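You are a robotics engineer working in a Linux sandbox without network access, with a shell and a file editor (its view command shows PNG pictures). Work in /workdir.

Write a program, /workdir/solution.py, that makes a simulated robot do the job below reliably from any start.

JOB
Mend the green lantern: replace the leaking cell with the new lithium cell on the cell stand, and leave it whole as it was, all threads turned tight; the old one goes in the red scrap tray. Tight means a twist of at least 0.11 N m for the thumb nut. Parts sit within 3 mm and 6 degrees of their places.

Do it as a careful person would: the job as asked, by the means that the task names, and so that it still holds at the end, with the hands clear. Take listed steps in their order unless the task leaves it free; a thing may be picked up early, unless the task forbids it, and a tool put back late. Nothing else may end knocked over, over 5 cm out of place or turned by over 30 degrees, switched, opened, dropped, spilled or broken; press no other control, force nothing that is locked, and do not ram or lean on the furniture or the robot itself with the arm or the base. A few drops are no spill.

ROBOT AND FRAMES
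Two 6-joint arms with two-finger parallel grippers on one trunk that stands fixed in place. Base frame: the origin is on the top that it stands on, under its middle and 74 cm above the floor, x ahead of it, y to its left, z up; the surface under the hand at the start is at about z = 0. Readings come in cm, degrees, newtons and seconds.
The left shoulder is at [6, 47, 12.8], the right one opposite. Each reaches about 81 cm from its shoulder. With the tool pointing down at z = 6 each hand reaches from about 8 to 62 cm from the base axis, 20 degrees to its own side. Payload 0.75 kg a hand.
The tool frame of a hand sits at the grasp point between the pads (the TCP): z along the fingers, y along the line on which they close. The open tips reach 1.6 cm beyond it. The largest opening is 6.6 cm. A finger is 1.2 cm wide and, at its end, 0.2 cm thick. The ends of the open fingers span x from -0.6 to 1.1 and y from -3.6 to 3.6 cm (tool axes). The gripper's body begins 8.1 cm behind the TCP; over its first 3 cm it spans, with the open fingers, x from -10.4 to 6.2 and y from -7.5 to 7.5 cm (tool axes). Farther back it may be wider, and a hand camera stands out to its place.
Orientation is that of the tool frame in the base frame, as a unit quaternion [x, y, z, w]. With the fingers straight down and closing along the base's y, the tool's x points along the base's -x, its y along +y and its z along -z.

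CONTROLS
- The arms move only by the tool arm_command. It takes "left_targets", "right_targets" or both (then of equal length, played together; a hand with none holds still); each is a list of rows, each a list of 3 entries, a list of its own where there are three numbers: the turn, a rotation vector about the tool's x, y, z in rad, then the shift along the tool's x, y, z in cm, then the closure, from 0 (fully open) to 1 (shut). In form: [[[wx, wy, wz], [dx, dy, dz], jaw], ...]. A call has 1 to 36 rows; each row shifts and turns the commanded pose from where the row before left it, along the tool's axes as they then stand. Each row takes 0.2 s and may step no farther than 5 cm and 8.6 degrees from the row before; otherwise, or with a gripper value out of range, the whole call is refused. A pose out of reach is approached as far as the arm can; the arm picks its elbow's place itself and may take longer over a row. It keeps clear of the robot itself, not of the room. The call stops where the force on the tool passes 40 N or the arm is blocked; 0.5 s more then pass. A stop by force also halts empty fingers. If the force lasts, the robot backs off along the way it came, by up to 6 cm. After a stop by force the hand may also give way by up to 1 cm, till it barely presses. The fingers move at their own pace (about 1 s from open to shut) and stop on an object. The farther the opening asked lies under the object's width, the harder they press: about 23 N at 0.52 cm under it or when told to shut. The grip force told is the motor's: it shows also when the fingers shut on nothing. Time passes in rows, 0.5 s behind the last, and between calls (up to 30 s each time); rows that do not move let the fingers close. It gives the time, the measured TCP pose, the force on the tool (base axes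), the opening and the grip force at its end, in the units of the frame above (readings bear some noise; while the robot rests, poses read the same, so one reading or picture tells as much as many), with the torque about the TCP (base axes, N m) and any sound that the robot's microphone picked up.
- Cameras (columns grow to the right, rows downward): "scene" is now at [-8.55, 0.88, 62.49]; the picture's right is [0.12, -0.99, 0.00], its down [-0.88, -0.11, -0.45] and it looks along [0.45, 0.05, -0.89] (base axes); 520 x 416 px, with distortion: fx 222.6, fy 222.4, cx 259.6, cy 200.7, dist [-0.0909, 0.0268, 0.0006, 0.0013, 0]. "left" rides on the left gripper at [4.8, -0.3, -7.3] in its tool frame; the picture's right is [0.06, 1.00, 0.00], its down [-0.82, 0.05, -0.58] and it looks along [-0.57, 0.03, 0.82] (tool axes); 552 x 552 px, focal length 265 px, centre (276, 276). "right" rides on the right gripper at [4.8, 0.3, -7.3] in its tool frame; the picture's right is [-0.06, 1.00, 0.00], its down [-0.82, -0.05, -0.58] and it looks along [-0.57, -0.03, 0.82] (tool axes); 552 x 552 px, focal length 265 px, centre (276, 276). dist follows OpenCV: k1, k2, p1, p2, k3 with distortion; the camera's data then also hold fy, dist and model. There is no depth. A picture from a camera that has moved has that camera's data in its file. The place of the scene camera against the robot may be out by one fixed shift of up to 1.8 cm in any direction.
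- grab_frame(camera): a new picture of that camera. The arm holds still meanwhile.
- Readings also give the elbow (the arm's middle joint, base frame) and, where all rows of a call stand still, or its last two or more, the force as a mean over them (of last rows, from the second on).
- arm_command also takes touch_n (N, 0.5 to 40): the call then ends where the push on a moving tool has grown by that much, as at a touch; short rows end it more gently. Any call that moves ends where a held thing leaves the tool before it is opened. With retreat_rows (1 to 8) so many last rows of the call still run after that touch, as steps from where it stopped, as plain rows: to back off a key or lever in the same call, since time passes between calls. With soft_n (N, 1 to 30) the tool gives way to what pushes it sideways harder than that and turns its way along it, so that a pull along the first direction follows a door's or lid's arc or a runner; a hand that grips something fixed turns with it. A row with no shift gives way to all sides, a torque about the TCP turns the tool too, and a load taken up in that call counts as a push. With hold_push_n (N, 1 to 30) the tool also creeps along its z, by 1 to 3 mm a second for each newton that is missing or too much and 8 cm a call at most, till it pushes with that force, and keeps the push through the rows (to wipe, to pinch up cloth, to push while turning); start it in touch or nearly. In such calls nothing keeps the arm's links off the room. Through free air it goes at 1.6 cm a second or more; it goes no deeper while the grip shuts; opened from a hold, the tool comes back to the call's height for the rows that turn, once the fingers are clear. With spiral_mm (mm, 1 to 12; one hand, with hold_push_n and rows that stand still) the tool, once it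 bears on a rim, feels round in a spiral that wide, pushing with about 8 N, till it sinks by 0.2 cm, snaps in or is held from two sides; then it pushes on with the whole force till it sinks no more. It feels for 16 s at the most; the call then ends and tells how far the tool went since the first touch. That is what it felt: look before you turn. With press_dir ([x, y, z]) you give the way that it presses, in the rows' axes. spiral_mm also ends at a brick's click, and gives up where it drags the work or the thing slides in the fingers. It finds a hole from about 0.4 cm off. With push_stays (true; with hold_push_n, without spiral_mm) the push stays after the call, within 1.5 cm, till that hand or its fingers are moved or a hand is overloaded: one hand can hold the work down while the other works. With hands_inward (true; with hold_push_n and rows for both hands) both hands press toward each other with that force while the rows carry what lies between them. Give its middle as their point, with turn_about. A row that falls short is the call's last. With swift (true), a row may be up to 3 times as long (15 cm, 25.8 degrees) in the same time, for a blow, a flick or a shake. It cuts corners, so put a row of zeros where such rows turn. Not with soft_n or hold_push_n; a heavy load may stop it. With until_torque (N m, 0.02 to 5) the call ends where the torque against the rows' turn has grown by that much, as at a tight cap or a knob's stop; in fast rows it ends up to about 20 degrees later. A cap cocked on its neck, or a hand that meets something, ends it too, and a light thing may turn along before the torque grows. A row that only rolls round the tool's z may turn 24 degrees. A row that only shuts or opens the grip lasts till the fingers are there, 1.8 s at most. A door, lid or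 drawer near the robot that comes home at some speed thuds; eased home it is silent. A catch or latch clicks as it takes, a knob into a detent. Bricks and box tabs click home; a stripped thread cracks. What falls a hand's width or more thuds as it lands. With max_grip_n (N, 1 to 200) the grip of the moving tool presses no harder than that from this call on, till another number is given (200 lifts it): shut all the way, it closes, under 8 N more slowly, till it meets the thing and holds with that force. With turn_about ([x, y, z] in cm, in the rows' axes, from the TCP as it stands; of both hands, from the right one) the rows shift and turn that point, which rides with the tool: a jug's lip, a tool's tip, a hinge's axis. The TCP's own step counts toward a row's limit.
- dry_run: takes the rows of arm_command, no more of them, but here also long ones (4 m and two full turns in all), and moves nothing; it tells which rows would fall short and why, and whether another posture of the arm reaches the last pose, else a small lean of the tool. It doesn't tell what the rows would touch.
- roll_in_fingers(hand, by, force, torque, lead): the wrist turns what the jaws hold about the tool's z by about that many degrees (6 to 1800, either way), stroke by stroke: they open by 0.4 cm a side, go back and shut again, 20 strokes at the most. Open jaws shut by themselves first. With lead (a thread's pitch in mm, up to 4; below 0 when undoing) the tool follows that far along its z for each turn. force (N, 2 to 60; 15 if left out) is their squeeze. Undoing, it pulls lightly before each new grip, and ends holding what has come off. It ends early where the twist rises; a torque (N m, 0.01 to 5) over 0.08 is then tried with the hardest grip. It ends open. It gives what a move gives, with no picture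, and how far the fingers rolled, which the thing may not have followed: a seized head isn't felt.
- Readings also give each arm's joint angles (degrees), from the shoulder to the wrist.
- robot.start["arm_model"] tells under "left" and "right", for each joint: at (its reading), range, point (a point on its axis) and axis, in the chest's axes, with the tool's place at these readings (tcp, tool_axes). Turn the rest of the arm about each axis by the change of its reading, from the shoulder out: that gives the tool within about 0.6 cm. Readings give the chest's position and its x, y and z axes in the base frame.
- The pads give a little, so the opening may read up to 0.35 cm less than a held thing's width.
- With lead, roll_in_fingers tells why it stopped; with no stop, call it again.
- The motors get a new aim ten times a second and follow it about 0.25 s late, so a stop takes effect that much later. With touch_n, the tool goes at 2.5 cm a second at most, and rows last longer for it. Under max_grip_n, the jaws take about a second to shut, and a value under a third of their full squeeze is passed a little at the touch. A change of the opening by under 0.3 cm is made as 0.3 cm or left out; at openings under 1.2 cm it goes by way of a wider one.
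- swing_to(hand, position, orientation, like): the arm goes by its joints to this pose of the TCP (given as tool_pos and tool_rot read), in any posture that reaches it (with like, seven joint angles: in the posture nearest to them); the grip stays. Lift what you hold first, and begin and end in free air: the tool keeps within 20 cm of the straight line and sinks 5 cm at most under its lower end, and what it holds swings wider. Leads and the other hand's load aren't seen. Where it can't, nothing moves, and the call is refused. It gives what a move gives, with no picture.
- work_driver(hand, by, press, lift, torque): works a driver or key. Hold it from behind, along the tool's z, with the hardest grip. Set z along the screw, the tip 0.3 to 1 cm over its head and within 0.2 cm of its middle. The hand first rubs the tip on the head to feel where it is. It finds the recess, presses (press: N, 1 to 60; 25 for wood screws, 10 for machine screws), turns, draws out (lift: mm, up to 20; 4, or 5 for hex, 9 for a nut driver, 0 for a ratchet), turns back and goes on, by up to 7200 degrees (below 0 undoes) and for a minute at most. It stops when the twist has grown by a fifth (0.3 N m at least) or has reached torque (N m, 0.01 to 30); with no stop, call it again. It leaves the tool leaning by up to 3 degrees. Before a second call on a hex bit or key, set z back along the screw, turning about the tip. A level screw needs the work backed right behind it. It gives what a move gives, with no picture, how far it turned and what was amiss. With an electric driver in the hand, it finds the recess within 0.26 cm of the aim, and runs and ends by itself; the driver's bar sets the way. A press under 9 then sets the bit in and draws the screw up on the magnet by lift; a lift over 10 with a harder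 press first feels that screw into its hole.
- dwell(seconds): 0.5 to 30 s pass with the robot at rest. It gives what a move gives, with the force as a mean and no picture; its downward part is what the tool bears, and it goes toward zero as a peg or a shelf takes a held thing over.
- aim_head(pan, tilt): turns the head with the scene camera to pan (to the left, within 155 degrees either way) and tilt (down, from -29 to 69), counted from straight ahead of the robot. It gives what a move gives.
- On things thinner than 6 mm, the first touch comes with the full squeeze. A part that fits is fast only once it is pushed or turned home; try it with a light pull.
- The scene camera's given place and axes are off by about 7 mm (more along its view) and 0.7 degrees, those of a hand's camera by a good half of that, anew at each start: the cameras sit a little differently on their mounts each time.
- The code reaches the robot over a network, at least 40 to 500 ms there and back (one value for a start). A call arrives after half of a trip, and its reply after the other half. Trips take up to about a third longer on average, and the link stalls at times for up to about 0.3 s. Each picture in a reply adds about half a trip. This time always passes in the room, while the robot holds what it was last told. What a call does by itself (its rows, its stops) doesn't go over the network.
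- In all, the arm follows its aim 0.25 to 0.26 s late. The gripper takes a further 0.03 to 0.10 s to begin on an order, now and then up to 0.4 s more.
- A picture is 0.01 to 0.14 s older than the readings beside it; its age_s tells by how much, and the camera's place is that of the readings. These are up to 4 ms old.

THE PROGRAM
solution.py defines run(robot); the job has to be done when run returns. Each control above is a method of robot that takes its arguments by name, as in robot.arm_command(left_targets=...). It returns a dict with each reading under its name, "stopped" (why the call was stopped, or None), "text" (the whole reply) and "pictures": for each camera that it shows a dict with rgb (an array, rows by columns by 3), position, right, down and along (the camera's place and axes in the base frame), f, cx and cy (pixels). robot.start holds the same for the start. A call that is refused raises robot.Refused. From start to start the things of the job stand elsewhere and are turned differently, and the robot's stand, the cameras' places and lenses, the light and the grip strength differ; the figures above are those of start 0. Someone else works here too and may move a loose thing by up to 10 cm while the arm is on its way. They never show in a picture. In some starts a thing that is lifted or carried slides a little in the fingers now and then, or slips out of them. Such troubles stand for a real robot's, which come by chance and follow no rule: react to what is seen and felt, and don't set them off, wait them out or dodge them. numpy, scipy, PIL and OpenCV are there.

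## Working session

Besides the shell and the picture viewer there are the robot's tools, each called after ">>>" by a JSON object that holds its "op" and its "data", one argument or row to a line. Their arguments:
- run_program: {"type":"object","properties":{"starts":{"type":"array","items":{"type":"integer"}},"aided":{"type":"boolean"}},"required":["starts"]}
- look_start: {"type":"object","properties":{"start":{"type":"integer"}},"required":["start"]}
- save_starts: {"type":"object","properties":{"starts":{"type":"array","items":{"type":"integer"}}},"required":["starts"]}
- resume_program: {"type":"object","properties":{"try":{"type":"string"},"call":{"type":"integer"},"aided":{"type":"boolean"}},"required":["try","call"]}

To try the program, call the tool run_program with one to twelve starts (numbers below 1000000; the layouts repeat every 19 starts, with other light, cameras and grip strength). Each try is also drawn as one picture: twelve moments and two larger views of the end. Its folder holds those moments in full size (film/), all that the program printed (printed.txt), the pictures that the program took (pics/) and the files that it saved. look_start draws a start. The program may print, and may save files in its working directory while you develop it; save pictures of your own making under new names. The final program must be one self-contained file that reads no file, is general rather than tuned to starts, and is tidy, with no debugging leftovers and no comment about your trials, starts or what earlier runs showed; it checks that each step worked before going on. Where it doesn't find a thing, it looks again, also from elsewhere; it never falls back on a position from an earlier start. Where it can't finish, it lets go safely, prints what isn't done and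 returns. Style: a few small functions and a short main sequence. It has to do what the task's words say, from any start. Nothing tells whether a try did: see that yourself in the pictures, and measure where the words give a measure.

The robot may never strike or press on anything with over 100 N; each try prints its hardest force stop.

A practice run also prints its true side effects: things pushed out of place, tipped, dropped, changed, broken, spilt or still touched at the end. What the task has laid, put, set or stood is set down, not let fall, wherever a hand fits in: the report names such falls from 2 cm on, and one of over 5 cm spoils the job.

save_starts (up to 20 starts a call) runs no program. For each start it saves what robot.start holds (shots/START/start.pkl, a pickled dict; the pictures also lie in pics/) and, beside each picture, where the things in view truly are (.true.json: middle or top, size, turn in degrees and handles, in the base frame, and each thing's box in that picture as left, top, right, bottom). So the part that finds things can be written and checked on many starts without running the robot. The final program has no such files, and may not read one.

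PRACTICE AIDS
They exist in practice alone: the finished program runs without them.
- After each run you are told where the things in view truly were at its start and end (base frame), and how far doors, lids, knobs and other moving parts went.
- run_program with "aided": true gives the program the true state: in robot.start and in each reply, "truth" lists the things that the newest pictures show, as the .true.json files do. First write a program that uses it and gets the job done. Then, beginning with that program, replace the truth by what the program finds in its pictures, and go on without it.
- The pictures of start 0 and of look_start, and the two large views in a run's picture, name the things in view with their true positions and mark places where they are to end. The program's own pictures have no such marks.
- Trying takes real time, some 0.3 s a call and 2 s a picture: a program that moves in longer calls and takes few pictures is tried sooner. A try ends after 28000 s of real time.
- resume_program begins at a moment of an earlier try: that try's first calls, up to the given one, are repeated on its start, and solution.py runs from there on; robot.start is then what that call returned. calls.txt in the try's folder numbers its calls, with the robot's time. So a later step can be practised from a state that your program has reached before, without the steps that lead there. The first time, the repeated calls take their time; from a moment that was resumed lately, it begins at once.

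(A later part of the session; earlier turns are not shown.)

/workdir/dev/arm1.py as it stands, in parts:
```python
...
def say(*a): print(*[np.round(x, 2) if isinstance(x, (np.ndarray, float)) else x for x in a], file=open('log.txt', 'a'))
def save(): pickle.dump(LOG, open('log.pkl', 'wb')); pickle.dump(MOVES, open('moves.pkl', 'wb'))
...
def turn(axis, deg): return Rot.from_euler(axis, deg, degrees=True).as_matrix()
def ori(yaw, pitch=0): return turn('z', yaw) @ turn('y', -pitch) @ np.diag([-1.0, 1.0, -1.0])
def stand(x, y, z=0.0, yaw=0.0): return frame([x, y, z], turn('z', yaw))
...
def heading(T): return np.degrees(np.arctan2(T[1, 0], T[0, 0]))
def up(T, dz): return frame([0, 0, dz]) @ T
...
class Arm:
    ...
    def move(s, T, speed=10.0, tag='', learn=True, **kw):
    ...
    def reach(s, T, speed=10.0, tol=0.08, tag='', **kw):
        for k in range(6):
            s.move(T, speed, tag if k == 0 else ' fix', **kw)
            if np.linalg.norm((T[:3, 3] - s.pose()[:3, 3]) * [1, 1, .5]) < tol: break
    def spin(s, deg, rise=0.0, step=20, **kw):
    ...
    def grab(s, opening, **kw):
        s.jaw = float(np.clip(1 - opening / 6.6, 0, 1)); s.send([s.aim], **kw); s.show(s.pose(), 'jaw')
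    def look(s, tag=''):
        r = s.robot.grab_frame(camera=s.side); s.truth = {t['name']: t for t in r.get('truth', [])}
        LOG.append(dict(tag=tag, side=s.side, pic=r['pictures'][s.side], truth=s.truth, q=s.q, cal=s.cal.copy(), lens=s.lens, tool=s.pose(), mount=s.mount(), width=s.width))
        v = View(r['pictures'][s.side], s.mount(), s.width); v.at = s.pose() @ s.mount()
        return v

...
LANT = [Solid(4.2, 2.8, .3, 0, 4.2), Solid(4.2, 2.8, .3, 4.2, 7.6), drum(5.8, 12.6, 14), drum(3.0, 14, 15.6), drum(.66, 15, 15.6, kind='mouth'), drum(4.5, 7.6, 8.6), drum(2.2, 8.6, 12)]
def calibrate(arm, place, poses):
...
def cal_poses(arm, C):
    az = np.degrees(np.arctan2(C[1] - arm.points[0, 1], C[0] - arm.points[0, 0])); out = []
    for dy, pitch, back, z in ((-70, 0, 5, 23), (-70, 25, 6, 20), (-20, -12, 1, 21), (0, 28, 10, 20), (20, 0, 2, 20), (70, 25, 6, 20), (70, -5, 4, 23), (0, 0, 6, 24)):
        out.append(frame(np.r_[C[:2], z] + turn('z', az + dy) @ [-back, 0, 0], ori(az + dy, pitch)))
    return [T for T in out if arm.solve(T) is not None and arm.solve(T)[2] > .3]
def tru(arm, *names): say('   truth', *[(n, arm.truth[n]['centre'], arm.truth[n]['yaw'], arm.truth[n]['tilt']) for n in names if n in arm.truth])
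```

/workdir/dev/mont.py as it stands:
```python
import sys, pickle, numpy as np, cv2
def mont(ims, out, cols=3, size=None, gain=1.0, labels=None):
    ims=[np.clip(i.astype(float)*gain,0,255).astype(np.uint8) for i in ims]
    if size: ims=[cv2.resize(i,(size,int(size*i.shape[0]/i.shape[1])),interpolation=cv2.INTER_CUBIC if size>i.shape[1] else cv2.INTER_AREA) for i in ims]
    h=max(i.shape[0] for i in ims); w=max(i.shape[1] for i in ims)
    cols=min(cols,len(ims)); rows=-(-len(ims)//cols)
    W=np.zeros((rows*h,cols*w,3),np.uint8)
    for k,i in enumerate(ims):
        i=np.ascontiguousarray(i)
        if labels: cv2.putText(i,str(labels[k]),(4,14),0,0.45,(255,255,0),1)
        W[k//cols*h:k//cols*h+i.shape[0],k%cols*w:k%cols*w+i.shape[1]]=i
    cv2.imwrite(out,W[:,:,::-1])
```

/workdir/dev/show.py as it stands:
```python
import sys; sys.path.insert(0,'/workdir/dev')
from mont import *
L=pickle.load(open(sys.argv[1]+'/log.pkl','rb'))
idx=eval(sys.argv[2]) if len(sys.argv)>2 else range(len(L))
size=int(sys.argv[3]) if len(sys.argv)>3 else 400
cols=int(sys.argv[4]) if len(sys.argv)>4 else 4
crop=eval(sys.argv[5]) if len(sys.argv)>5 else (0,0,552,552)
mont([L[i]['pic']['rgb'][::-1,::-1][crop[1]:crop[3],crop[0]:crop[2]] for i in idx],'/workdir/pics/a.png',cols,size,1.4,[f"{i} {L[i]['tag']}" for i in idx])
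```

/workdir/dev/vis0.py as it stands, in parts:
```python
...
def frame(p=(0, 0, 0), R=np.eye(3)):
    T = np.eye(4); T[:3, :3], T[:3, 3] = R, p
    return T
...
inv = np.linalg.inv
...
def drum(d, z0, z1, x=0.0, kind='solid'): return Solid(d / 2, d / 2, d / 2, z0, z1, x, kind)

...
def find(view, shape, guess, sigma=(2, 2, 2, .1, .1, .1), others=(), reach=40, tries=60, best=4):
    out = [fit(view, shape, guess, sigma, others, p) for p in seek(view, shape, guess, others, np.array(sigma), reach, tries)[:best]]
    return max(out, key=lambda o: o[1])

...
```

```bash
cd /workdir && cat > dev/e9.py <<'EOF'
def run(robot):
    try: main(robot)
    finally: save()
def main(robot):
    L, R = Arm(robot, 'left'), Arm(robot, 'right')
    t = [t for t in robot.start['truth'] if t['name'] == 'lantern base'][0]
    R.move(frame([28, -30, 28], ori(30)))
    A = L
    A.move(frame([20, 22, 26], ori(-60, -15)))
    W = calibrate(A, [t['centre'][0], t['centre'][1], t['yaw']], cal_poses(A, t['centre']))
    az = np.degrees(np.arctan2(W[1, 3] - 47, W[0, 3] - 6))
    A.move(frame(W[:3, 3] + [0, 0, 20], ori(az - 150)))
    NUT = [drum(3.0, 0, 1.6), drum(.66, 1, 1.6, kind='mouth')]
    N = up(W, 14)
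    for k in range(7):
        v = A.look('pre')
        pose, q2, D = find(v, NUT, inv(v.at) @ N, (.3, .3, .3, .01, .01, .01), reach=10, tries=10, best=2); N = v.at @ pose
        say('N', q2, N[:3, 3] - W[:3, 3]); tru(A, 'lantern base', 'thumb nut')
        G = frame(N[:3, 3] + [0, 0, 2.15], ori(az - 150))
        if k == 0: A.reach(up(G, 2)); A.grab(4.5)
        A.reach(G, 3)
        A.grab(0, max_grip_n=25)
        A.spin(0, hold_push_n=6)
        A.spin(-300, 0.0, hold_push_n=6)
        A.look(); tru(A, 'lantern base', 'thumb nut')
        A.grab(4.5); A.aim = A.q.copy(); A.spin(300)
EOF
cat dev/vis0.py dev/arm1.py dev/e9.py > solution.py
```

```text
(no output)
```

>>> {"op": "run_program", "data": {
  "starts": [0],
  "aided": true
}}

```text
start 0: the program ran to its end; ended at 193 s after 107 calls; force stops 0; side effects: none; picture: runs/013_start0/film.png
truly, at the start (base frame, cm): lantern base middle [29.8, 1.1, 7.6], turned -91.0 degrees; lithium cell middle [32.4, 14.2, 3.3], turned -135.0 degrees; cell cover middle [29.8, 1.1, 5.9], turned -91.0 degrees; reflector disc middle [29.8, 1.1, 8.1], turned -91.0 degrees; diode tower middle [29.8, 1.1, 10.3], turned -91.0 degrees; lantern globe middle [29.8, 1.1, 10.1], turned -91.0 degrees; lantern hood middle [29.8, 1.1, 13.0], turned -91.0 degrees; thumb nut middle [29.8, 1.1, 14.8], turned -91.0 degrees; red scrap tray top [32.5, -25.0, 0.4], turned -90.0 degrees; scrap tray middle [32.5, -25.0, 1.4], turned -90.0 degrees; travel adapter middle [45.0, 12.0, 2.3], turned -82.0 degrees; cell stand middle [32.0, 25.0, 1.0], turned -90.0 degrees; leaflet middle [63.1, -7.1, 13.3], turned -91.0 degrees; light bulb middle [25.0, -48.0, 2.9], turned -8.0 degrees
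truly, at the end (base frame, cm): lantern base middle [29.7, 0.0, 7.6], turned -67.0 degrees; lithium cell middle [32.4, 14.2, 3.3], turned -135.0 degrees; cell cover middle [29.7, 0.0, 5.9], turned -67.0 degrees; reflector disc middle [29.7, 0.0, 8.1], turned -67.0 degrees; lantern globe middle [29.7, 0.0, 10.1], turned -67.0 degrees; lantern hood middle [29.7, 0.0, 13.0], turned -67.0 degrees; thumb nut middle [29.7, 0.0, 15.4], turned -158.0 degrees; red scrap tray top [32.5, -25.0, 0.4], turned -90.0 degrees; travel adapter middle [45.0, 12.0, 2.3], turned -82.0 degrees; scrap tray middle [32.5, -25.0, 1.4], turned -90.0 degrees; cell stand middle [32.0, 25.0, 1.0], turned -90.0 degrees; light bulb middle [25.0, -48.0, 2.9], turned -8.0 degrees; leaflet middle [63.1, -7.1, 13.3], turned -91.0 degrees
```

```bash
cd /workdir && cut -c1-330 runs/013_start0/log.txt | tail -n +16 | head -60
```

```text
cal 0.84 0.73 [ 1.18  0.41 -0.5  -2.9  -2.16 -1.65 -0.59 -0.39 -0.31 -0.33 -0.31 -0.05] [0.03 0.01 0.  ] [ 0.06 -0.18 -0.02] [ 30.42   1.21 -91.43]
l  [25.83  0.58 23.  ] err [-0.13 -0.03  0.21] [ 0.1 -0.  -0. ] F [-3.   5.8 -3.9] w 6.61 0.0 
cal 0.86 0.78 [ 1.17  0.47 -0.58 -2.87 -2.13 -1.59 -0.56 -0.32 -0.17 -0.22 -0.09 -0.04] [0.03 0.02 0.  ] [ 0.11 -0.15 -0.01] [ 30.42   1.19 -91.34]
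l  [27.04  6.43 24.  ] err [ 0.03 -0.06 -0.25] [0.  0.2 0.2] F [-1.2  1.  -1.6] w 6.61 0.1 
cal 0.86 0.77 [ 1.18  0.34 -0.37 -2.89 -2.25 -1.53 -0.54 -0.33 -0.21 -0.22 -0.05 -0.05] [0.02 0.02 0.  ] [ 0.12 -0.14 -0.01] [ 30.41   1.21 -91.27]
l  [30.41  1.21 20.  ] err [0.1  0.   0.05] [ 0.1  0.  -0. ] F [ 0.  -1.4  0.2] w 6.61 0.1 
N 0.88 [ 0.05 -0.04 14.12]
   truth ('lantern base', [29.8, 1.1, 7.6], -91.0, 0) ('thumb nut', [29.8, 1.1, 14.8], -91.0, 0)
l  [30.46  1.17 18.27] err [ 0.06 -0.07 -0.23] [-0.1  0.  -0. ] F [ 3.6 -6.6  3.4] w 6.61 0.1 
l  fix [30.46  1.17 18.27] err [0.02 0.11 0.21] [ 0.1  0.1 -0. ] F [-4.2  6.7 -2.6] w 6.61 0.0 
l  fix [30.46  1.17 18.27] err [ 0.03  0.05 -0.03] [-0.  -0.2 -0. ] F [-1.6  1.6 -1. ] w 6.61 0.0 
l jaw [30.5   1.18 18.18] err [0. 0. 0.] [0. 0. 0.] F [-0.6  0.1 -1. ] w 4.51 0.0 
l  [30.46  1.17 16.27] err [ 0.1  -0.06 -0.31] [ 0.2 -0.1 -0. ] F [ 3.1 -5.8  1.7] w 4.51 0.1 
l  fix [30.46  1.17 16.27] err [ 0.07  0.01 -0.12] [ 0.   0.1 -0. ] F [-1.2  0.  -1.5] w 4.51 0.0 
l  fix [30.46  1.17 16.27] err [ 0.03 -0.01 -0.1 ] [ 0.  -0.1  0. ] F [ 3.1 -6.   2.7] w 4.51 0.0 
l jaw [30.53  1.14 16.06] err [0. 0. 0.] [-0.  0.  0.] F [ 0.5 -1.9  0.1] w 2.76 23.0 
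l spin 0 q7 -148.7 tz 0.02 [30.53  1.15 16.06] err [0. 0. 0.] [-0. -0.  0.] F [ 3.2 -5.   5.3] w 2.76 22.7 
l spin -300 q7 151.0 tz -0.04 [30.29  0.83 16.08] err [0. 0. 0.] [ 0. -0.  0.] F [ 3.7 -8.6  9.3] w 2.69 22.5 
   truth ('lantern base', [29.7, 0.9, 7.6], -87.0, 0) ('thumb nut', [29.7, 0.9, 14.9], -158.0, 0)
l jaw [30.38  1.09 15.85] err [0. 0. 0.] [ 0. -0. -0.] F [ 1.7 -1.8  0.8] w 4.48 0.1 
l spin 300 q7 -148.1 tz 0.02 [30.35  1.2  15.67] err [0. 0. 0.] [-0.  0.  0.] F [ 1.7 -5.2  1.4] w 4.48 0.0 
N 0.82 [-0.04 -0.25 14.18]
   truth ('lantern base', [29.7, 0.9, 7.6], -87.0, 0) ('thumb nut', [29.7, 0.9, 14.9], -158.0, 0)
l  [30.37  0.96 16.33] err [-0.06  0.17  0.42] [ 0.  -0.1 -0.1] F [-2.7  5.4 -2.1] w 4.48 0.1 
l  fix [30.37  0.96 16.33] err [-0.16  0.02  0.05] [ 0.1  0.1 -0.1] F [ 0.1 -1.2  0. ] w 4.48 0.2 
l  fix [30.37  0.96 16.33] err [-0.2   0.02 -0.27] [ 0.2 -0.4 -0.1] F [-0.2 -0.5 -0.2] w 4.48 0.1 
l  fix [30.37  0.96 16.33] err [-0.03  0.03 -0.04] [ 0.1 -0.1  0.3] F [-1.5  3.4 -1. ] w 4.48 0.0 
l jaw [30.37  0.96 16.3 ] err [0. 0. 0.] [-0.  0.  0.] F [ 0.4 -1.7 -0.1] w 2.8 22.7 
l spin 0 q7 -148.7 tz -0.03 [30.4   0.92 16.3 ] err [0. 0. 0.] [ 0. -0.  0.] F [-0.1 -1.1  0.7] w 2.76 23.1 
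l spin -300 q7 150.7 tz -0.01 [30.35  0.73 16.29] err [0. 0. 0.] [ 0.  0. -0.] F [ 1.3 -2.3  7.3] w 2.73 22.4 
   truth ('lantern base', [29.8, 0.7, 7.6], -82.0, 0) ('thumb nut', [29.7, 0.7, 15.0], 151.0, 0)
l jaw [30.31  0.77 16.2 ] err [0. 0. 0.] [-0.  0.  0.] F [ 0.  -0.9  0.8] w 4.51 0.1 
l spin 300 q7 -148.2 tz 0.02 [30.26  0.91 16.06] err [0. 0. 0.] [-0. -0. -0.] F [-0.5 -2.   1.9] w 4.51 0.1 
N 0.87 [ 0.04 -0.47 14.29]
   truth ('lantern base', [29.8, 0.7, 7.6], -82.0, 0) ('thumb nut', [29.8, 0.7, 15.0], 151.0, 0)
l  [30.45  0.75 16.44] err [ 0.01  0.14 -0.33] [ 0.5 -0.7 -0.1] F [-3.7  5.3 -2. ] w 4.51 0.2 
l  fix [30.45  0.75 16.44] err [ 0.07 -0.01 -0.39] [ 0.2 -0.3 -0.1] F [-0.3  0.2 -0.4] w 4.51 0.1 
l  fix [30.45  0.75 16.44] err [ 0.08  0.03 -0.49] [ 0.2 -0.4 -0.1] F [ 3.2 -6.1  2.2] w 4.51 0.0 
l  fix [30.45  0.75 16.44] err [0.06 0.07 0.06] [ 0.1 -0.2  0.1] F [-1.7  3.  -1.7] w 4.51 0.0 
l  fix [30.45  0.75 16.44] err [ 0.11 -0.02  0.12] [-0.   0.2  0.1] F [ 0.6 -1.4  0.9] w 4.51 0.1 
l  fix [30.45  0.75 16.44] err [-0.01 -0.02 -0.07] [-0.  -0.   0.1] F [ 2.4 -3.1  1.4] w 4.51 0.0 
l jaw [30.44  0.74 16.37] err [0. 0. 0.] [ 0. -0. -0.] F [ 3.3 -5.3  2.6] w 2.9 22.8 
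l spin 0 q7 -148.5 tz -0.04 [30.44  0.75 16.36] err [0. 0. 0.] [-0.  0.  0.] F [ 2.4 -3.9  6.3] w 2.9 22.9 
l spin -300 q7 150.8 tz -0.05 [30.4   0.68 16.41] err [0. 0. 0.] [-0.  0. -0.] F [-0.3 -0.5  2.3] w 2.9 23.5 
   truth ('lantern base', [29.8, 0.7, 7.6], -81.0, 0) ('thumb nut', [29.8, 0.7, 15.0], 91.0, 0)
l jaw [30.4   0.72 16.39] err [0. 0. 0.] [ 0. -0.  0.] F [ 0.3 -0.4  0.8] w 4.48 0.0 
l spin 300 q7 -147.6 tz -0.01 [30.4   0.82 16.02] err [0. 0. 0.] [-0. -0.  0.] F [ 1.3 -2.3  2.4] w 4.48 0.0 
N 0.87 [ 0.04 -0.51 14.36]
   truth ('lantern base', [29.8, 0.7, 7.6], -81.0, 0) ('thumb nut', [29.8, 0.7, 15.0], 91.0, 0)
l  [30.45  0.71 16.51] err [-0.1   0.11  0.2 ] [-0.3  0.3 -0.4] F [-2.9  5.1 -2.1] w 4.48 0.1 
l  fix [30.45  0.71 16.51] err [ 0.09 -0.15  0.  ] [-0.1  0.2 -0.1] F [ 2.2 -4.6  0.7] w 4.48 0.0 
l  fix [30.45  0.71 16.51] err [-0.   -0.   -0.07] [ 0.  -0.1  0.2] F [-2.7  1.9 -2.1] w 4.48 0.0 
l jaw [30.45  0.72 16.46] err [0. 0. 0.] [ 0. -0.  0.] F [ 1.2 -0.7  0.5] w 2.8 22.6 
l spin 0 q7 -148.6 tz 0.01 [30.54  0.67 16.44] err [0. 0. 0.] [-0. -0. -0.] F [ 3.8 -5.2  7.8] w 2.73 22.9 
l spin -300 q7 151.0 tz -0.01 [30.3   0.42 16.46] err [0. 0. 0.] [-0. -0.  0.] F [ 4.6 -8.7  9.8] w 2.69 23.7 
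   truth ('lantern base', [29.7, 0.5, 7.6], -78.0, 0) ('thumb nut', [29.7, 0.5, 15.1], 22.0, 0)
l jaw [30.33  0.61 16.41] err [0. 0. 0.] [-0. -0. -0.] F [-0.3  0.1  0.1] w 4.51 0.1 
l spin 300 q7 -147.8 tz 0.0 [30.35  0.7  16.34] err [0. 0. 0.] [-0.  0. -0.] F [-0.1 -0.6  0.2] w 4.51 0.0 
N 0.89 [-0.04 -0.65 14.42]
   truth ('lantern base', [29.7, 0.5, 7.6], -78.0, 0) ('thumb nut', [29.7, 0.5, 15.1], 22.0, 0)
```

```bash
cd /workdir && cat > dev/e9.py <<'EOF'
def run(robot):
    try: main(robot)
    finally: save()
def main(robot):
    L, R = Arm(robot, 'left'), Arm(robot, 'right')
    t = [t for t in robot.start['truth'] if t['name'] == 'lantern base'][0]
    R.move(frame([28, -30, 28], ori(30)))
    A = L
    A.move(frame([20, 22, 26], ori(-60, -15)))
    W = calibrate(A, [t['centre'][0], t['centre'][1], t['yaw']], cal_poses(A, t['centre']))
    az = np.degrees(np.arctan2(W[1, 3] - 47, W[0, 3] - 6))
    A.move(frame(W[:3, 3] + [0, 0, 20], ori(az - 165)))
    NUT = [drum(3.0, 0, 1.6), drum(.66, 1, 1.6, kind='mouth')]
    N = up(W, 14)
    for k in range(16):
        v = A.look('pre')
        pose, q2, D = find(v, NUT, inv(v.at) @ N, (.3, .3, .3, .01, .01, .01), reach=10, tries=10, best=2); N = v.at @ pose
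        say('N', q2, N[:3, 3] - W[:3, 3]); tru(A, 'lantern base', 'thumb nut')
        G = frame(np.r_[(N[:2, 3] + W[:2, 3]) / 2, N[2, 3] + 2.15], ori(az - 165))
        if k == 0: A.reach(up(G, 2)); A.grab(4.5)
        A.reach(G, 3, tol=0.15)
        A.grab(0, max_grip_n=25)
        if k == 0: A.spin(0, hold_push_n=8)
        A.spin(-330, 0.0, hold_push_n=8 if k == 0 else 3)
        A.grab(4.5); A.aim = A.q.copy(); A.spin(330)
EOF
cat dev/vis0.py dev/arm1.py dev/e9.py > solution.py
```

```text
(no output)
```

>>> {"op": "run_program", "data": {
  "starts": [0],
  "aided": true
}}

```text
start 0: the program ran to its end; ended at 288 s after 141 calls; force stops 0; side effects: none; picture: runs/014_start0/film.png
truly, at the start (base frame, cm): lantern base middle [29.8, 1.1, 7.6], turned -91.0 degrees; lithium cell middle [32.4, 14.2, 3.3], turned -135.0 degrees; cell cover middle [29.8, 1.1, 5.9], turned -91.0 degrees; reflector disc middle [29.8, 1.1, 8.1], turned -91.0 degrees; diode tower middle [29.8, 1.1, 10.3], turned -91.0 degrees; lantern globe middle [29.8, 1.1, 10.1], turned -91.0 degrees; lantern hood middle [29.8, 1.1, 13.0], turned -91.0 degrees; thumb nut middle [29.8, 1.1, 14.8], turned -91.0 degrees; red scrap tray top [32.5, -25.0, 0.4], turned -90.0 degrees; scrap tray middle [32.5, -25.0, 1.4], turned -90.0 degrees; travel adapter middle [45.0, 12.0, 2.3], turned -82.0 degrees; cell stand middle [32.0, 25.0, 1.0], turned -90.0 degrees; leaflet middle [63.1, -7.1, 13.3], turned -91.0 degrees; light bulb middle [25.0, -48.0, 2.9], turned -8.0 degrees
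truly, at the end (base frame, cm): lantern base middle [29.7, 0.5, 7.6], turned -55.0 degrees; lithium cell middle [32.4, 14.2, 3.3], turned -135.0 degrees; cell cover middle [29.7, 0.5, 5.9], turned -55.0 degrees; reflector disc middle [29.7, 0.5, 8.1], turned -55.0 degrees; lantern globe middle [29.7, 0.5, 10.1], turned -56.0 degrees; lantern hood middle [29.7, 0.5, 13.0], turned -55.0 degrees; thumb nut middle [29.7, 0.5, 15.4], turned 124.0 degrees; red scrap tray top [32.5, -25.0, 0.4], turned -90.0 degrees; travel adapter middle [45.0, 12.0, 2.3], turned -82.0 degrees; scrap tray middle [32.5, -25.0, 1.4], turned -90.0 degrees; cell stand middle [32.0, 25.0, 1.0], turned -90.0 degrees; light bulb middle [25.0, -48.0, 2.9], turned -8.0 degrees; leaflet middle [63.1, -7.1, 13.3], turned -91.0 degrees
```

```bash
cd /workdir && grep -E "^N|truth|spin -" runs/014_start0/log.txt | cut -c1-200 | paste - - - | sed 's/err \[[^]]*\] \[[^]]*\]//' | cut -c1-260
```

```text
N 0.82 [ 0.03 -0.05 14.05]	   truth ('lantern base', [29.8, 1.1, 7.6], -91.0, 0) ('thumb nut', [29.8, 1.1, 14.8], -91.0, 0)	l spin -330 q7 166.0 tz -0.05 [30.39  1.22 16.1 ]  F [ 0.1 -1.1  9.7] w 2.9 22.2 
N 0.72 [ 0.02 -0.09 14.18]	   truth ('lantern base', [29.8, 1.1, 7.6], -91.0, 0) ('thumb nut', [29.8, 1.1, 14.9], -121.0, 0)	l spin -330 q7 165.8 tz -0.03 [30.37  1.21 16.31]  F [-0.2  1.4  6.4] w 2.69 23.0 
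N 0.85 [-0.05 -0.07 14.28]	   truth ('lantern base', [29.7, 1.1, 7.6], -91.0, 0) ('thumb nut', [29.7, 1.1, 15.0], -148.0, 0)	l spin -330 q7 165.8 tz 0.02 [30.39  1.   16.45]  F [ 4.  -5.1 11.6] w 2.69 22.9 
N 0.82 [-0.01 -0.18 14.33]	   truth ('lantern base', [29.7, 1.0, 7.6], -88.0, 0) ('thumb nut', [29.7, 1.0, 15.1], 173.0, 0)	l spin -330 q7 165.7 tz -0.02 [30.26  1.32 16.5 ]  F [-1.8  2.1  0.2] w 2.87 23.0 
N 0.82 [-0.19 -0.09 14.44]	   truth ('lantern base', [29.6, 1.1, 7.6], -75.0, 0) ('thumb nut', [29.6, 1.1, 15.2], 141.0, 0)	l spin -330 q7 165.9 tz 0.0 [30.2   0.77 16.67]  F [  3.6 -10.8   9.8] w 2.69 23.3 
N 0.88 [-0.23 -0.39 14.52]	   truth ('lantern base', [29.5, 0.8, 7.6], -65.0, 0) ('thumb nut', [29.5, 0.8, 15.2], 121.0, 0)	l spin -330 q7 165.8 tz -0.06 [30.24  1.01 16.58]  F [ 0.1 -1.6  7.1] w 2.69 23.2 
N 0.82 [-0.24 -0.39 14.6 ]	   truth ('lantern base', [29.5, 0.8, 7.6], -65.0, 0) ('thumb nut', [29.5, 0.8, 15.3], 81.0, 0)	l spin -330 q7 166.0 tz -0.02 [30.18  0.7  16.79]  F [ 2.5 -7.   9.2] w 2.73 23.1 
N 0.89 [-0.23 -0.49 14.65]	   truth ('lantern base', [29.5, 0.7, 7.6], -64.0, 0) ('thumb nut', [29.5, 0.7, 15.4], 40.0, 0)	l spin -330 q7 165.9 tz -0.03 [30.18  0.58 16.79]  F [ 1.8 -4.9  6.2] w 2.9 23.2 
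N 0.89 [-0.32 -0.75 14.68]	   truth ('lantern base', [29.4, 0.4, 7.6], -60.0, 0) ('thumb nut', [29.4, 0.4, 15.4], 5.0, 0)	l spin -330 q7 165.9 tz -0.02 [30.12  0.65 16.84]  F [-2.2  1.6  5. ] w 2.87 23.0 
N 0.87 [-0.28 -0.79 14.67]	   truth ('lantern base', [29.4, 0.4, 7.6], -58.0, 0) ('thumb nut', [29.5, 0.4, 15.4], -25.0, 0)	l spin -330 q7 166.5 tz -0.03 [30.13  0.66 16.95]  F [-2.1  2.8 -0.2] w 2.69 23.1 
N 0.86 [-0.29 -0.82 14.65]	   truth ('lantern base', [29.5, 0.4, 7.6], -58.0, 0) ('thumb nut', [29.4, 0.4, 15.4], -54.0, 0)	l spin -330 q7 165.7 tz -0.04 [30.14  0.69 16.74]  F [ 2.3 -5.8 10. ] w 2.8 23.0 
N 0.9 [-0.19 -0.78 14.67]	   truth ('lantern base', [29.5, 0.4, 7.6], -58.0, 0) ('thumb nut', [29.5, 0.4, 15.4], -92.0, 0)	l spin -330 q7 166.1 tz -0.02 [30.19  0.72 16.91]  F [ 0.3 -1.8  8.5] w 2.9 23.0 
N 0.86 [-0.16 -0.77 14.65]	   truth ('lantern base', [29.6, 0.4, 7.6], -57.0, 0) ('thumb nut', [29.6, 0.4, 15.4], -122.0, 0)	l spin -330 q7 165.8 tz -0.04 [30.18  0.71 16.73]  F [-1.1 -2.   7.1] w 2.69 23.2 
N 0.82 [-0.11 -0.72 14.68]	   truth ('lantern base', [29.6, 0.4, 7.6], -57.0, 0) ('thumb nut', [29.6, 0.4, 15.4], -143.0, 0)	l spin -330 q7 165.7 tz 0.01 [30.17  0.78 16.89]  F [-3.9  5.   1. ] w 2.87 23.3 
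N 0.86 [-0.14 -0.76 14.66]	   truth ('lantern base', [29.6, 0.4, 7.6], -56.0, 0) ('thumb nut', [29.6, 0.4, 15.4], 179.0, 0)	l spin -330 q7 166.1 tz 0.0 [30.26  0.71 16.65]  F [ 0.4 -2.8  4.4] w 2.9 22.6 
N 0.86 [-0.06 -0.75 14.67]	   truth ('lantern base', [29.7, 0.4, 7.6], -56.0, 0) ('thumb nut', [29.7, 0.4, 15.4], 145.0, 0)	l spin -330 q7 166.3 tz -0.01 [30.25  0.68 16.92]  F [ 3.2 -6.5  9.9] w 2.69 23.2 
```

```bash
cd /workdir && tail -3 runs/014_start0/calls.txt | cut -c1-200; cat > dev/e10.py <<'EOF'
def run(robot):
    try: main(robot)
    finally: save()
def main(robot):
    old = pickle.load(open('/workdir/runs/014_start0/log.pkl', 'rb'))[-1]
    st = pickle.load(open('/workdir/shots/0/start.pkl', 'rb'))
    say(list(robot.start))
    robot.start['arm_model'] = st['arm_model']
    A = Arm(robot, 'left'); A.cal, A.lens = old['cal'], old['lens']; A.jaw = 1 - 4.5 / 6.6; A.mid[:] = 0
    A.move(up(A.pose(), 4)); A.grab(6.6)
    az = np.degrees(np.arctan2(1 - 47, 30.4 - 6))
    A.move(frame([27, 6, 23], ori(az)))
    v = A.look('all'); W = stand(30.36, 0.5, 0, -55)
    BODY = [LANT[i] for i in (0, 1, 2, 5, 6)]
    pose, ql, D = find(v, BODY, inv(v.at) @ W, (.5, .5, .2, .01, .01, .2), reach=10); W = v.at @ pose
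    say(ql, W[:3, 3], heading(W)); W = stand(*W[:2, 3], 0, heading(W))
    spots = [(20, 20), (20, 12), (14, 8), (20, 4), (14, 16), (22, 30)]
    parts = [('thumb nut', 14.6, 2.15, 4.5, 3.0), ('lantern hood', 12.0, 2.2, 6.6, 5.8), ('lantern globe', 7.6, 4.5, 6.6, 5.35), ('diode tower', 8.6, 2.8, 4.0, 2.2), ('reflector disc', 7.6, 1.9, 5.8, 4.5), ('cell cover', 4.2, 3.6, 6.6, 5.6)]
    for (name, z0, h, op, wd), spot in zip(parts, spots):
        G = W @ frame([0, 0, z0 + h], ori(0))
        A.grab(op); A.reach(W @ frame([0, 0, 18.5], ori(0)))
        A.look('before ' + name)
        A.reach(G, 4); A.grab(0, max_grip_n=12); A.look('hold'); tru(A, name, 'lantern base')
        A.move(W @ frame([0, 0, 16.5 + h], ori(0)), 3); A.look('lifted'); tru(A, name, 'lantern base')
        A.move(frame([*spot, 16.5 + h], ori(az)))
        A.reach(frame([*spot, h + 0.6], ori(az)))
        A.move(frame([*spot, h - 0.1], ori(az)), 2, learn=False); A.grab(op); A.move(frame([*spot, 10], ori(az))); A.look('set ' + name); tru(A, name)
        A.move(frame([*spot, 20], ori(az)))
        A.move(W @ frame([-4, 0, 19], ori(0))); A.look('after ' + name)
    for yaw, pitch, back, z in ((0, 0, 2, 18), (-60, 0, 4, 17), (60, 0, 4, 17), (0, 30, 7, 12), (60, 20, 7, 12), (-60, 20, 7, 12)):
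        A.move(frame(W[:3, 3] + turn('z', az + yaw) @ [-back, 0, z], ori(az + yaw, pitch))); A.look('cells')
    say(A.truth)
EOF
cat dev/vis0.py dev/arm1.py dev/e10.py > solution.py
```

```text
139 282.7 s arm_command
140 283.7 s arm_command
141 287.7 s arm_command
```

>>> {"op": "resume_program", "data": {
  "try": "014_start0",
  "call": 141,
  "aided": true
}}

```text
start 0: the program ran to its end; ended at 586 s after 159 calls; force stops 0; side effects: none; picture: runs/015_start0/film.png
truly, at the start (base frame, cm): lantern base middle [29.8, 1.1, 7.6], turned -91.0 degrees; lithium cell middle [32.4, 14.2, 3.3], turned -135.0 degrees; cell cover middle [29.8, 1.1, 5.9], turned -91.0 degrees; reflector disc middle [29.8, 1.1, 8.1], turned -91.0 degrees; diode tower middle [29.8, 1.1, 10.3], turned -91.0 degrees; lantern globe middle [29.8, 1.1, 10.1], turned -91.0 degrees; lantern hood middle [29.8, 1.1, 13.0], turned -91.0 degrees; thumb nut middle [29.8, 1.1, 14.8], turned -91.0 degrees; red scrap tray top [32.5, -25.0, 0.4], turned -90.0 degrees; scrap tray middle [32.5, -25.0, 1.4], turned -90.0 degrees; travel adapter middle [45.0, 12.0, 2.3], turned -82.0 degrees; cell stand middle [32.0, 25.0, 1.0], turned -90.0 degrees; leaflet middle [63.1, -7.1, 13.3], turned -91.0 degrees; light bulb middle [25.0, -48.0, 2.9], turned -8.0 degrees
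truly, at the end (base frame, cm): lantern base middle [29.7, 0.5, 7.6], turned -56.0 degrees; lithium cell middle [28.5, 2.2, 3.8], turned -56.0 degrees; lithium cell middle [32.4, 14.2, 3.3], turned -135.0 degrees; cell cover middle [21.2, 29.8, 1.7], turned -62.0 degrees; reflector disc middle [13.3, 15.5, 0.5], turned -62.0 degrees; diode tower middle [19.4, 3.6, 1.7], turned -61.0 degrees; lantern globe middle [13.3, 7.6, 2.5], turned -62.0 degrees; lantern hood middle [19.2, 11.8, 1.0], turned -62.0 degrees; thumb nut middle [19.4, 19.7, 0.8], turned 114.0 degrees; leaking cell middle [30.8, -1.3, 3.8], turned -55.0 degrees; red scrap tray top [32.5, -25.0, 0.4], turned -90.0 degrees; travel adapter middle [45.0, 12.0, 2.3], turned -82.0 degrees; cell stand middle [32.0, 25.0, 1.0], turned -90.0 degrees; scrap tray middle [32.5, -25.0, 1.4], turned -90.0 degrees; light bulb middle [25.0, -48.0, 2.9], turned -8.0 degrees; leaflet middle [63.1, -7.1, 13.3], turned -91.0 degrees
```

```bash
cd /workdir && grep -E "truth|jaw|name" runs/015_start0/log.txt | sed 's/err \[[^]]*\] \[[^]]*\]//' | cut -c1-1800 | tail -38; python3 dev/show.py runs/015_start0 "[5,10,15,20,25,30,31,34,36]" 450 3
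```

```text
l jaw [30.15  0.99 20.77]  F [-2.9  5.2 -2.2] w 6.61 0.0 
l jaw [26.95  6.25 23.19]  F [-0.2  0.3 -1. ] w 4.51 0.0 
l jaw [30.2   0.72 16.78]  F [ 0.5 -2.7  0.2] w 2.9 10.8 
   truth ('thumb nut', [29.7, 0.4, 15.4], 122.0, 0) ('lantern base', [29.7, 0.5, 7.6], -55.0, 0)
   truth ('thumb nut', [29.7, 0.4, 17.5], 122.0, 1) ('lantern base', [29.7, 0.5, 7.6], -55.0, 0)
l jaw [20.1  19.99  2.21]  F [-0.1  0.3 -0.2] w 4.51 0.1 
   truth ('thumb nut', [19.4, 19.7, 0.8], 114.0, 0)
l jaw [27.71  3.82 19.04]  F [-2.1  1.1 -1.2] w 6.61 0.0 
l jaw [30.24  0.69 14.26]  F [-0.1 -0.1 -0.3] w 5.74 10.6 
   truth ('lantern hood', [29.6, 0.6, 13.0], -55.0, 0) ('lantern base', [29.7, 0.5, 7.6], -55.0, 0)
   truth ('lantern hood', [29.6, 0.4, 17.3], -55.0, 0) ('lantern base', [29.7, 0.5, 7.6], -55.0, 0)
l jaw [20.   12.05  2.31]  F [ 0.   0.5 -0.3] w 6.61 0.1 
   truth ('lantern hood', [19.2, 11.8, 1.0], -62.0, 0)
l jaw [27.9   3.86 19.  ]  F [ 0.9 -2.7  0.8] w 6.61 0.1 
l jaw [30.22  0.6  12.12]  F [ 0.  -1.2  1. ] w 5.21 10.2 
   truth ('lantern globe', [29.6, 0.4, 10.1], -56.0, 0) ('lantern base', [29.7, 0.5, 7.6], -55.0, 0)
   truth ('lantern globe', [29.7, 0.6, 19.2], -56.0, 0) ('lantern base', [29.7, 0.5, 7.6], -55.0, 0)
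l jaw [14.11  7.87  4.54]  F [-0.7  2.  -0.8] w 6.61 0.0 
   truth ('lantern globe', [13.3, 7.6, 2.5], -62.0, 0)
l jaw [28.04  3.96 19.09]  F [ 0.1 -0.9 -0.9] w 4.09 0.1 
l jaw [30.2   0.67 11.34]  F [-0.3 -0.5  0.1] w 2.13 10.3 
   truth ('diode tower', [29.7, 0.4, 10.3], -55.0, 0) ('lantern base', [29.7, 0.5, 7.6], -55.0, 0)
   truth ('diode tower', [29.7, 0.5, 18.6], -55.0, 0) ('lantern base', [29.7, 0.5, 7.6], -56.0, 0)
l jaw [20.05  4.02  2.77]  F [-1.3  0.7 -0.7] w 4.03 0.1 
   truth ('diode tower', [19.4, 3.6, 1.7], -61.0, 0)
l jaw [28.15  3.8  18.99]  F [ 1.  -1.3 -0.1] w 5.84 0.1 
l jaw [30.25  0.68  9.53]  F [ 1.6 -1.   0.1] w 4.44 10.5 
   truth ('reflector disc', [29.7, 0.4, 8.1], -55.0, 0) ('lantern base', [29.7, 0.5, 7.6], -56.0, 0)
   truth ('reflector disc', [29.7, 0.4, 17.1], -55.0, 0) ('lantern base', [29.7, 0.5, 7.6], -56.0, 0)
l jaw [14.08 15.91  1.96]  F [ 0.1  0.8 -0.1] w 5.84 0.0 
   truth ('reflector disc', [13.3, 15.5, 0.5], -62.0, 0)
l jaw [27.79  3.85 19.  ]  F [-1.3  3.1 -2.5] w 6.61 0.2 
l jaw [30.2   0.62  7.68]  F [ 3.7 -4.   2.4] w 5.53 10.8 
   truth ('cell cover', [29.6, 0.4, 5.9], -56.0, 0) ('lantern base', [29.7, 0.5, 7.6], -56.0, 0)
   truth ('cell cover', [29.7, 0.5, 18.5], -56.0, 0) ('lantern base', [29.7, 0.5, 7.6], -56.0, 0)
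l jaw [21.98 29.93  3.58]  F [-0.2 -0.8  1. ] w 6.61 0.1 
   truth ('cell cover', [21.2, 29.8, 1.7], -62.0, 0)
{'lantern base': {'name': 'lantern base', 'centre': [29.7, 0.5, 7.6], 'size': [8.4, 5.6, 15.2], 'yaw': -56.0, 'tilt': 0, 'foot_top_z': [0.0, 15.2]}, 'lithium cell': {'name': 'lithium cell', 'centre': [32.4, 14.2, 3.3], 'size': [1.8, 1.8, 6.6], 'yaw': -135.0, 'tilt': 0, 'foot_top_z': [0.0, 6.6]}, 'cell cover': {'name': 'cell cover', 'centre': [21.2, 29.8, 1.7], 'size': [8.4, 5.6, 3.4], 'yaw': -62.0, 'tilt': 0, 'foot_top_z': [0.0, 3.4]}, 'reflector disc': {'name': 'reflector disc', 'centre': [13.3, 15.5, 0.5], 'size': [4.5, 4.5, 1.0], 'yaw': -62.0, 'tilt': 0, 'foot_top_z': [0.0, 1.0]}, 'diode tower': {'name': 'diode tower', 'centre': [19.4, 3.6, 1.7], 'size': [2.2, 2.2, 3.3], 'yaw': -61.0, 'tilt': 0, 'foot_top_z': [0.0, 3.3]}, 'lantern globe': {'name': 'lantern globe', 'centre': [13.3, 7.6, 2.5], 'size': [5.4, 5.3, 5.0], 'yaw': -62.0, 'tilt': 0, 'foot_top_z': [0.0, 5.0]}, 'lantern hood': {'name': 'lantern hood', 'centre': [19.2, 11.8, 1.0], 'size': [5.8, 5.8, 2.0], 'yaw': -62.0, 'tilt': 0, 'foot_top_z': [0.0, 2.0]}, 'thumb nut': {'name': 'thumb nut', 'centre': [19.4, 19.7, 0.8], 'size': [3.0, 3.0, 1.6], 'yaw': 114.0, 'tilt': 0, 'foot_top_z': [0.0, 1.6]}, 'leaking cell': {'name': 'leaking cell', 'centre': [30.8, -1.3, 3.8], 'size': [1.8, 1.8, 6.6], 'yaw': -55.0, 'tilt': 0, 'foot_top_z': [0.5, 7.1]}, 'red scrap tray': {'name': 'red scrap tray', 'top': [32.5, -25.0, 0.4], 'size': [14.0, 10.0], 'yaw': -90.0}, 'travel adapter': {'name': 'travel adapter', 'centre': [45.0, 12.0, 2.3], 'size': [3.6, 4.0, 4.6], 'yaw': -82.0, 'tilt': 0, 'foot_top_z': [0.0, 4.6]}, 'cell stand': {'name': 'cell stand', 'centre': [32.0, 25.0, 1.0], 'size': [10.0, 5.0, 2.0], 'yaw': -90.0, 'tilt':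 0, 'foot_top_z': [0.0, 2.0]}, 'scrap tray': {'name': 'scrap tray', 'centre': [32.5, -25.0, 1.4], 'size': [15
```

View /workdir/pics/a.png

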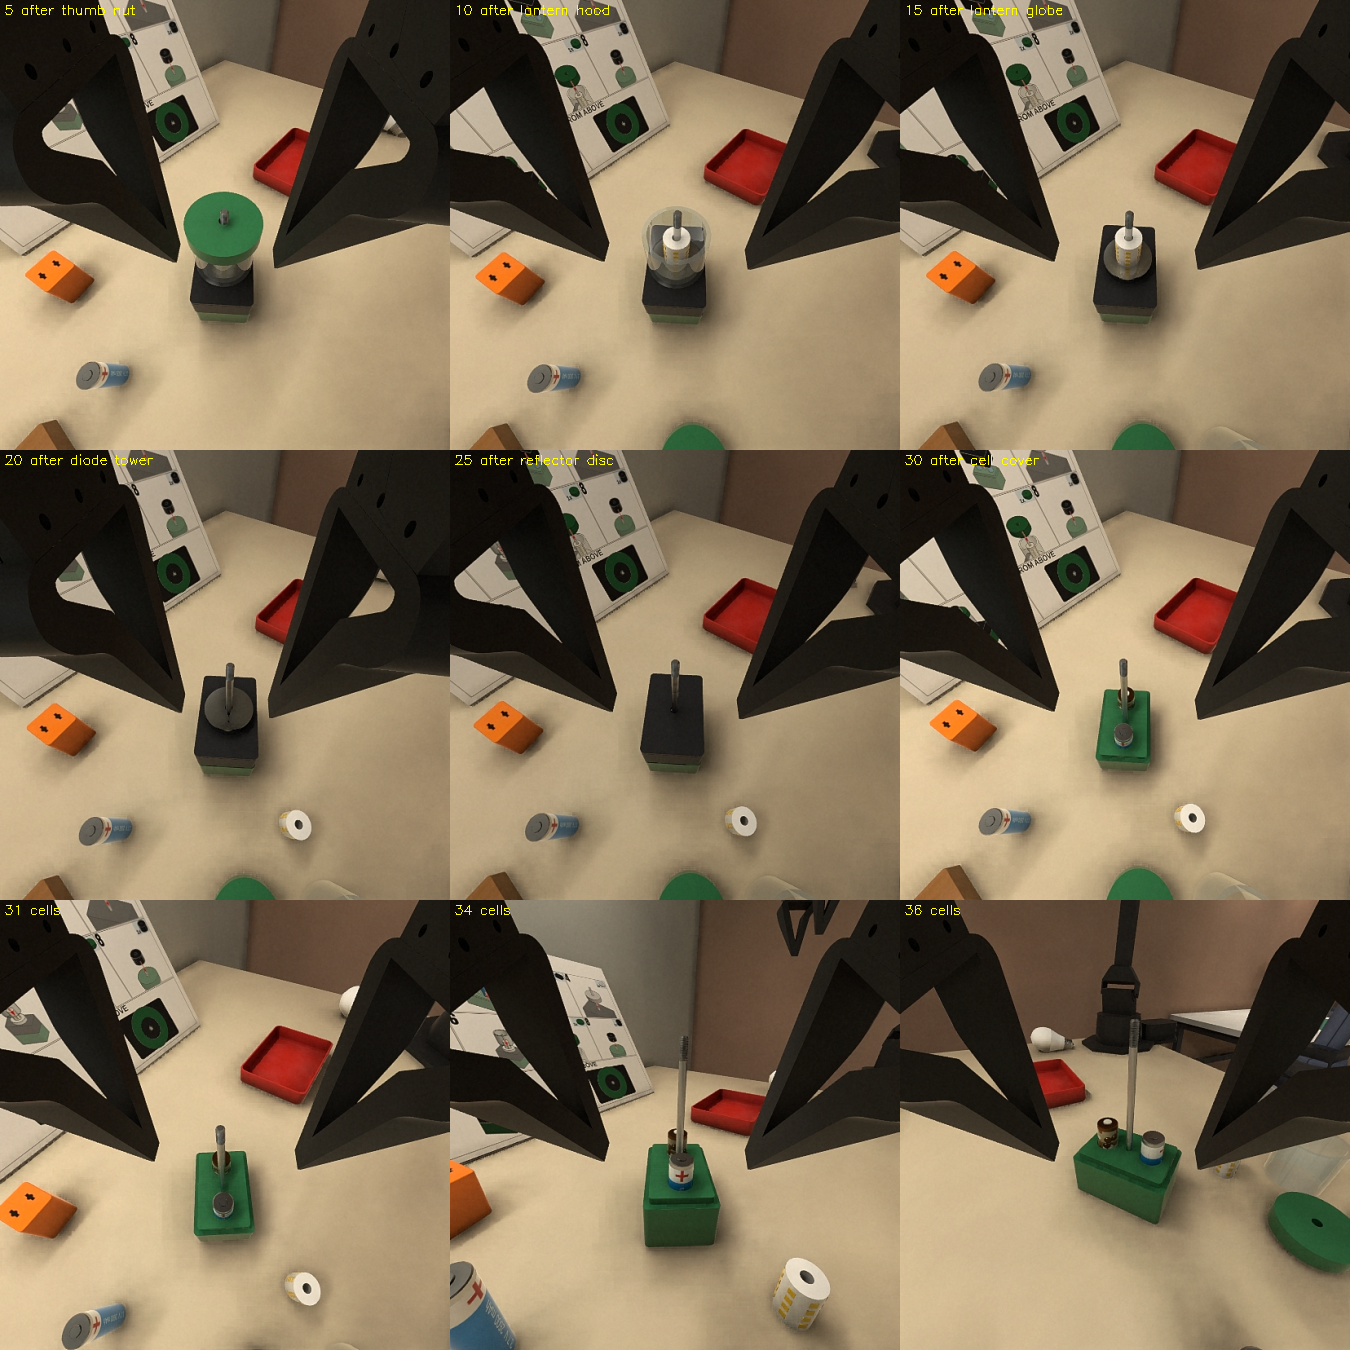

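```bash
cd /workdir && python3 - <<'EOF'
import sys; sys.path.insert(0,'dev')
from mont import *
L=pickle.load(open('runs/015_start0/log.pkl','rb'))
def c(i,x,y,h): 
    im=L[i]['pic']['rgb'][::-1,::-1]; im=(255*(im/255.)**.65).astype(np.uint8); return im[y-h:y+h,x-h:x+h]
mont([c(36,280,270,130),c(35,280,270,130),c(5,275,290,70),c(10,275,290,70),c(20,280,310,70),c(25,275,310,70)],'pics/a.png',3,520)
print([(i,l['tag']) for i,l in enumerate(L)])
EOF
```

```text
[(0, 'all'), (1, 'before thumb nut'), (2, 'hold'), (3, 'lifted'), (4, 'set thumb nut'), (5, 'after thumb nut'), (6, 'before lantern hood'), (7, 'hold'), (8, 'lifted'), (9, 'set lantern hood'), (10, 'after lantern hood'), (11, 'before lantern globe'), (12, 'hold'), (13, 'lifted'), (14, 'set lantern globe'), (15, 'after lantern globe'), (16, 'before diode tower'), (17, 'hold'), (18, 'lifted'), (19, 'set diode tower'), (20, 'after diode tower'), (21, 'before reflector disc'), (22, 'hold'), (23, 'lifted'), (24, 'set reflector disc'), (25, 'after reflector disc'), (26, 'before cell cover'), (27, 'hold'), (28, 'lifted'), (29, 'set cell cover'), (30, 'after cell cover'), (31, 'cells'), (32, 'cells'), (33, 'cells'), (34, 'cells'), (35, 'cells'), (36, 'cells')]
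```

View /workdir/pics/a.png

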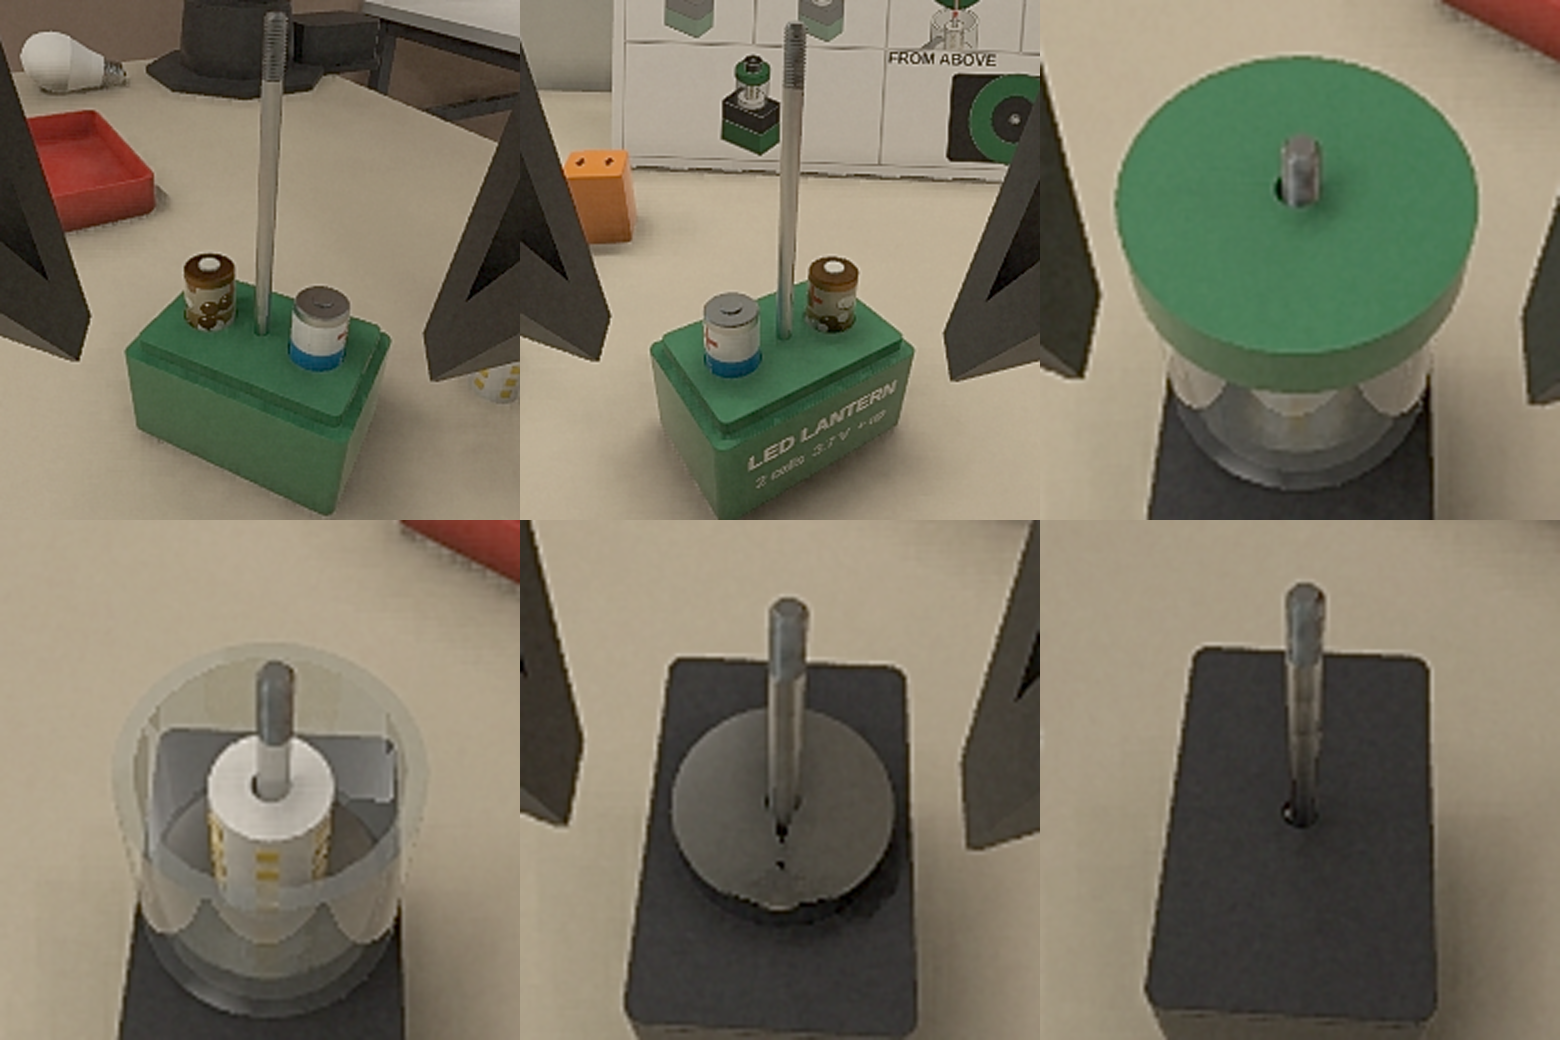

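```bash
cd /workdir && python3 - <<'EOF'
import sys; sys.path.insert(0,'dev')
from mont import *
L=pickle.load(open('runs/015_start0/log.pkl','rb'))
def c(i,x,y,h): 
    im=L[i]['pic']['rgb'][::-1,::-1]; im=(255*(im/255.)**.6).astype(np.uint8); return im[y-h:y+h,x-h:x+h]
mont([c(i,276,300,150) for i in (3,8,13,18,23,28,24,29,14)],'pics/a.png',3,480)
EOF
```

```text
(no output)
```

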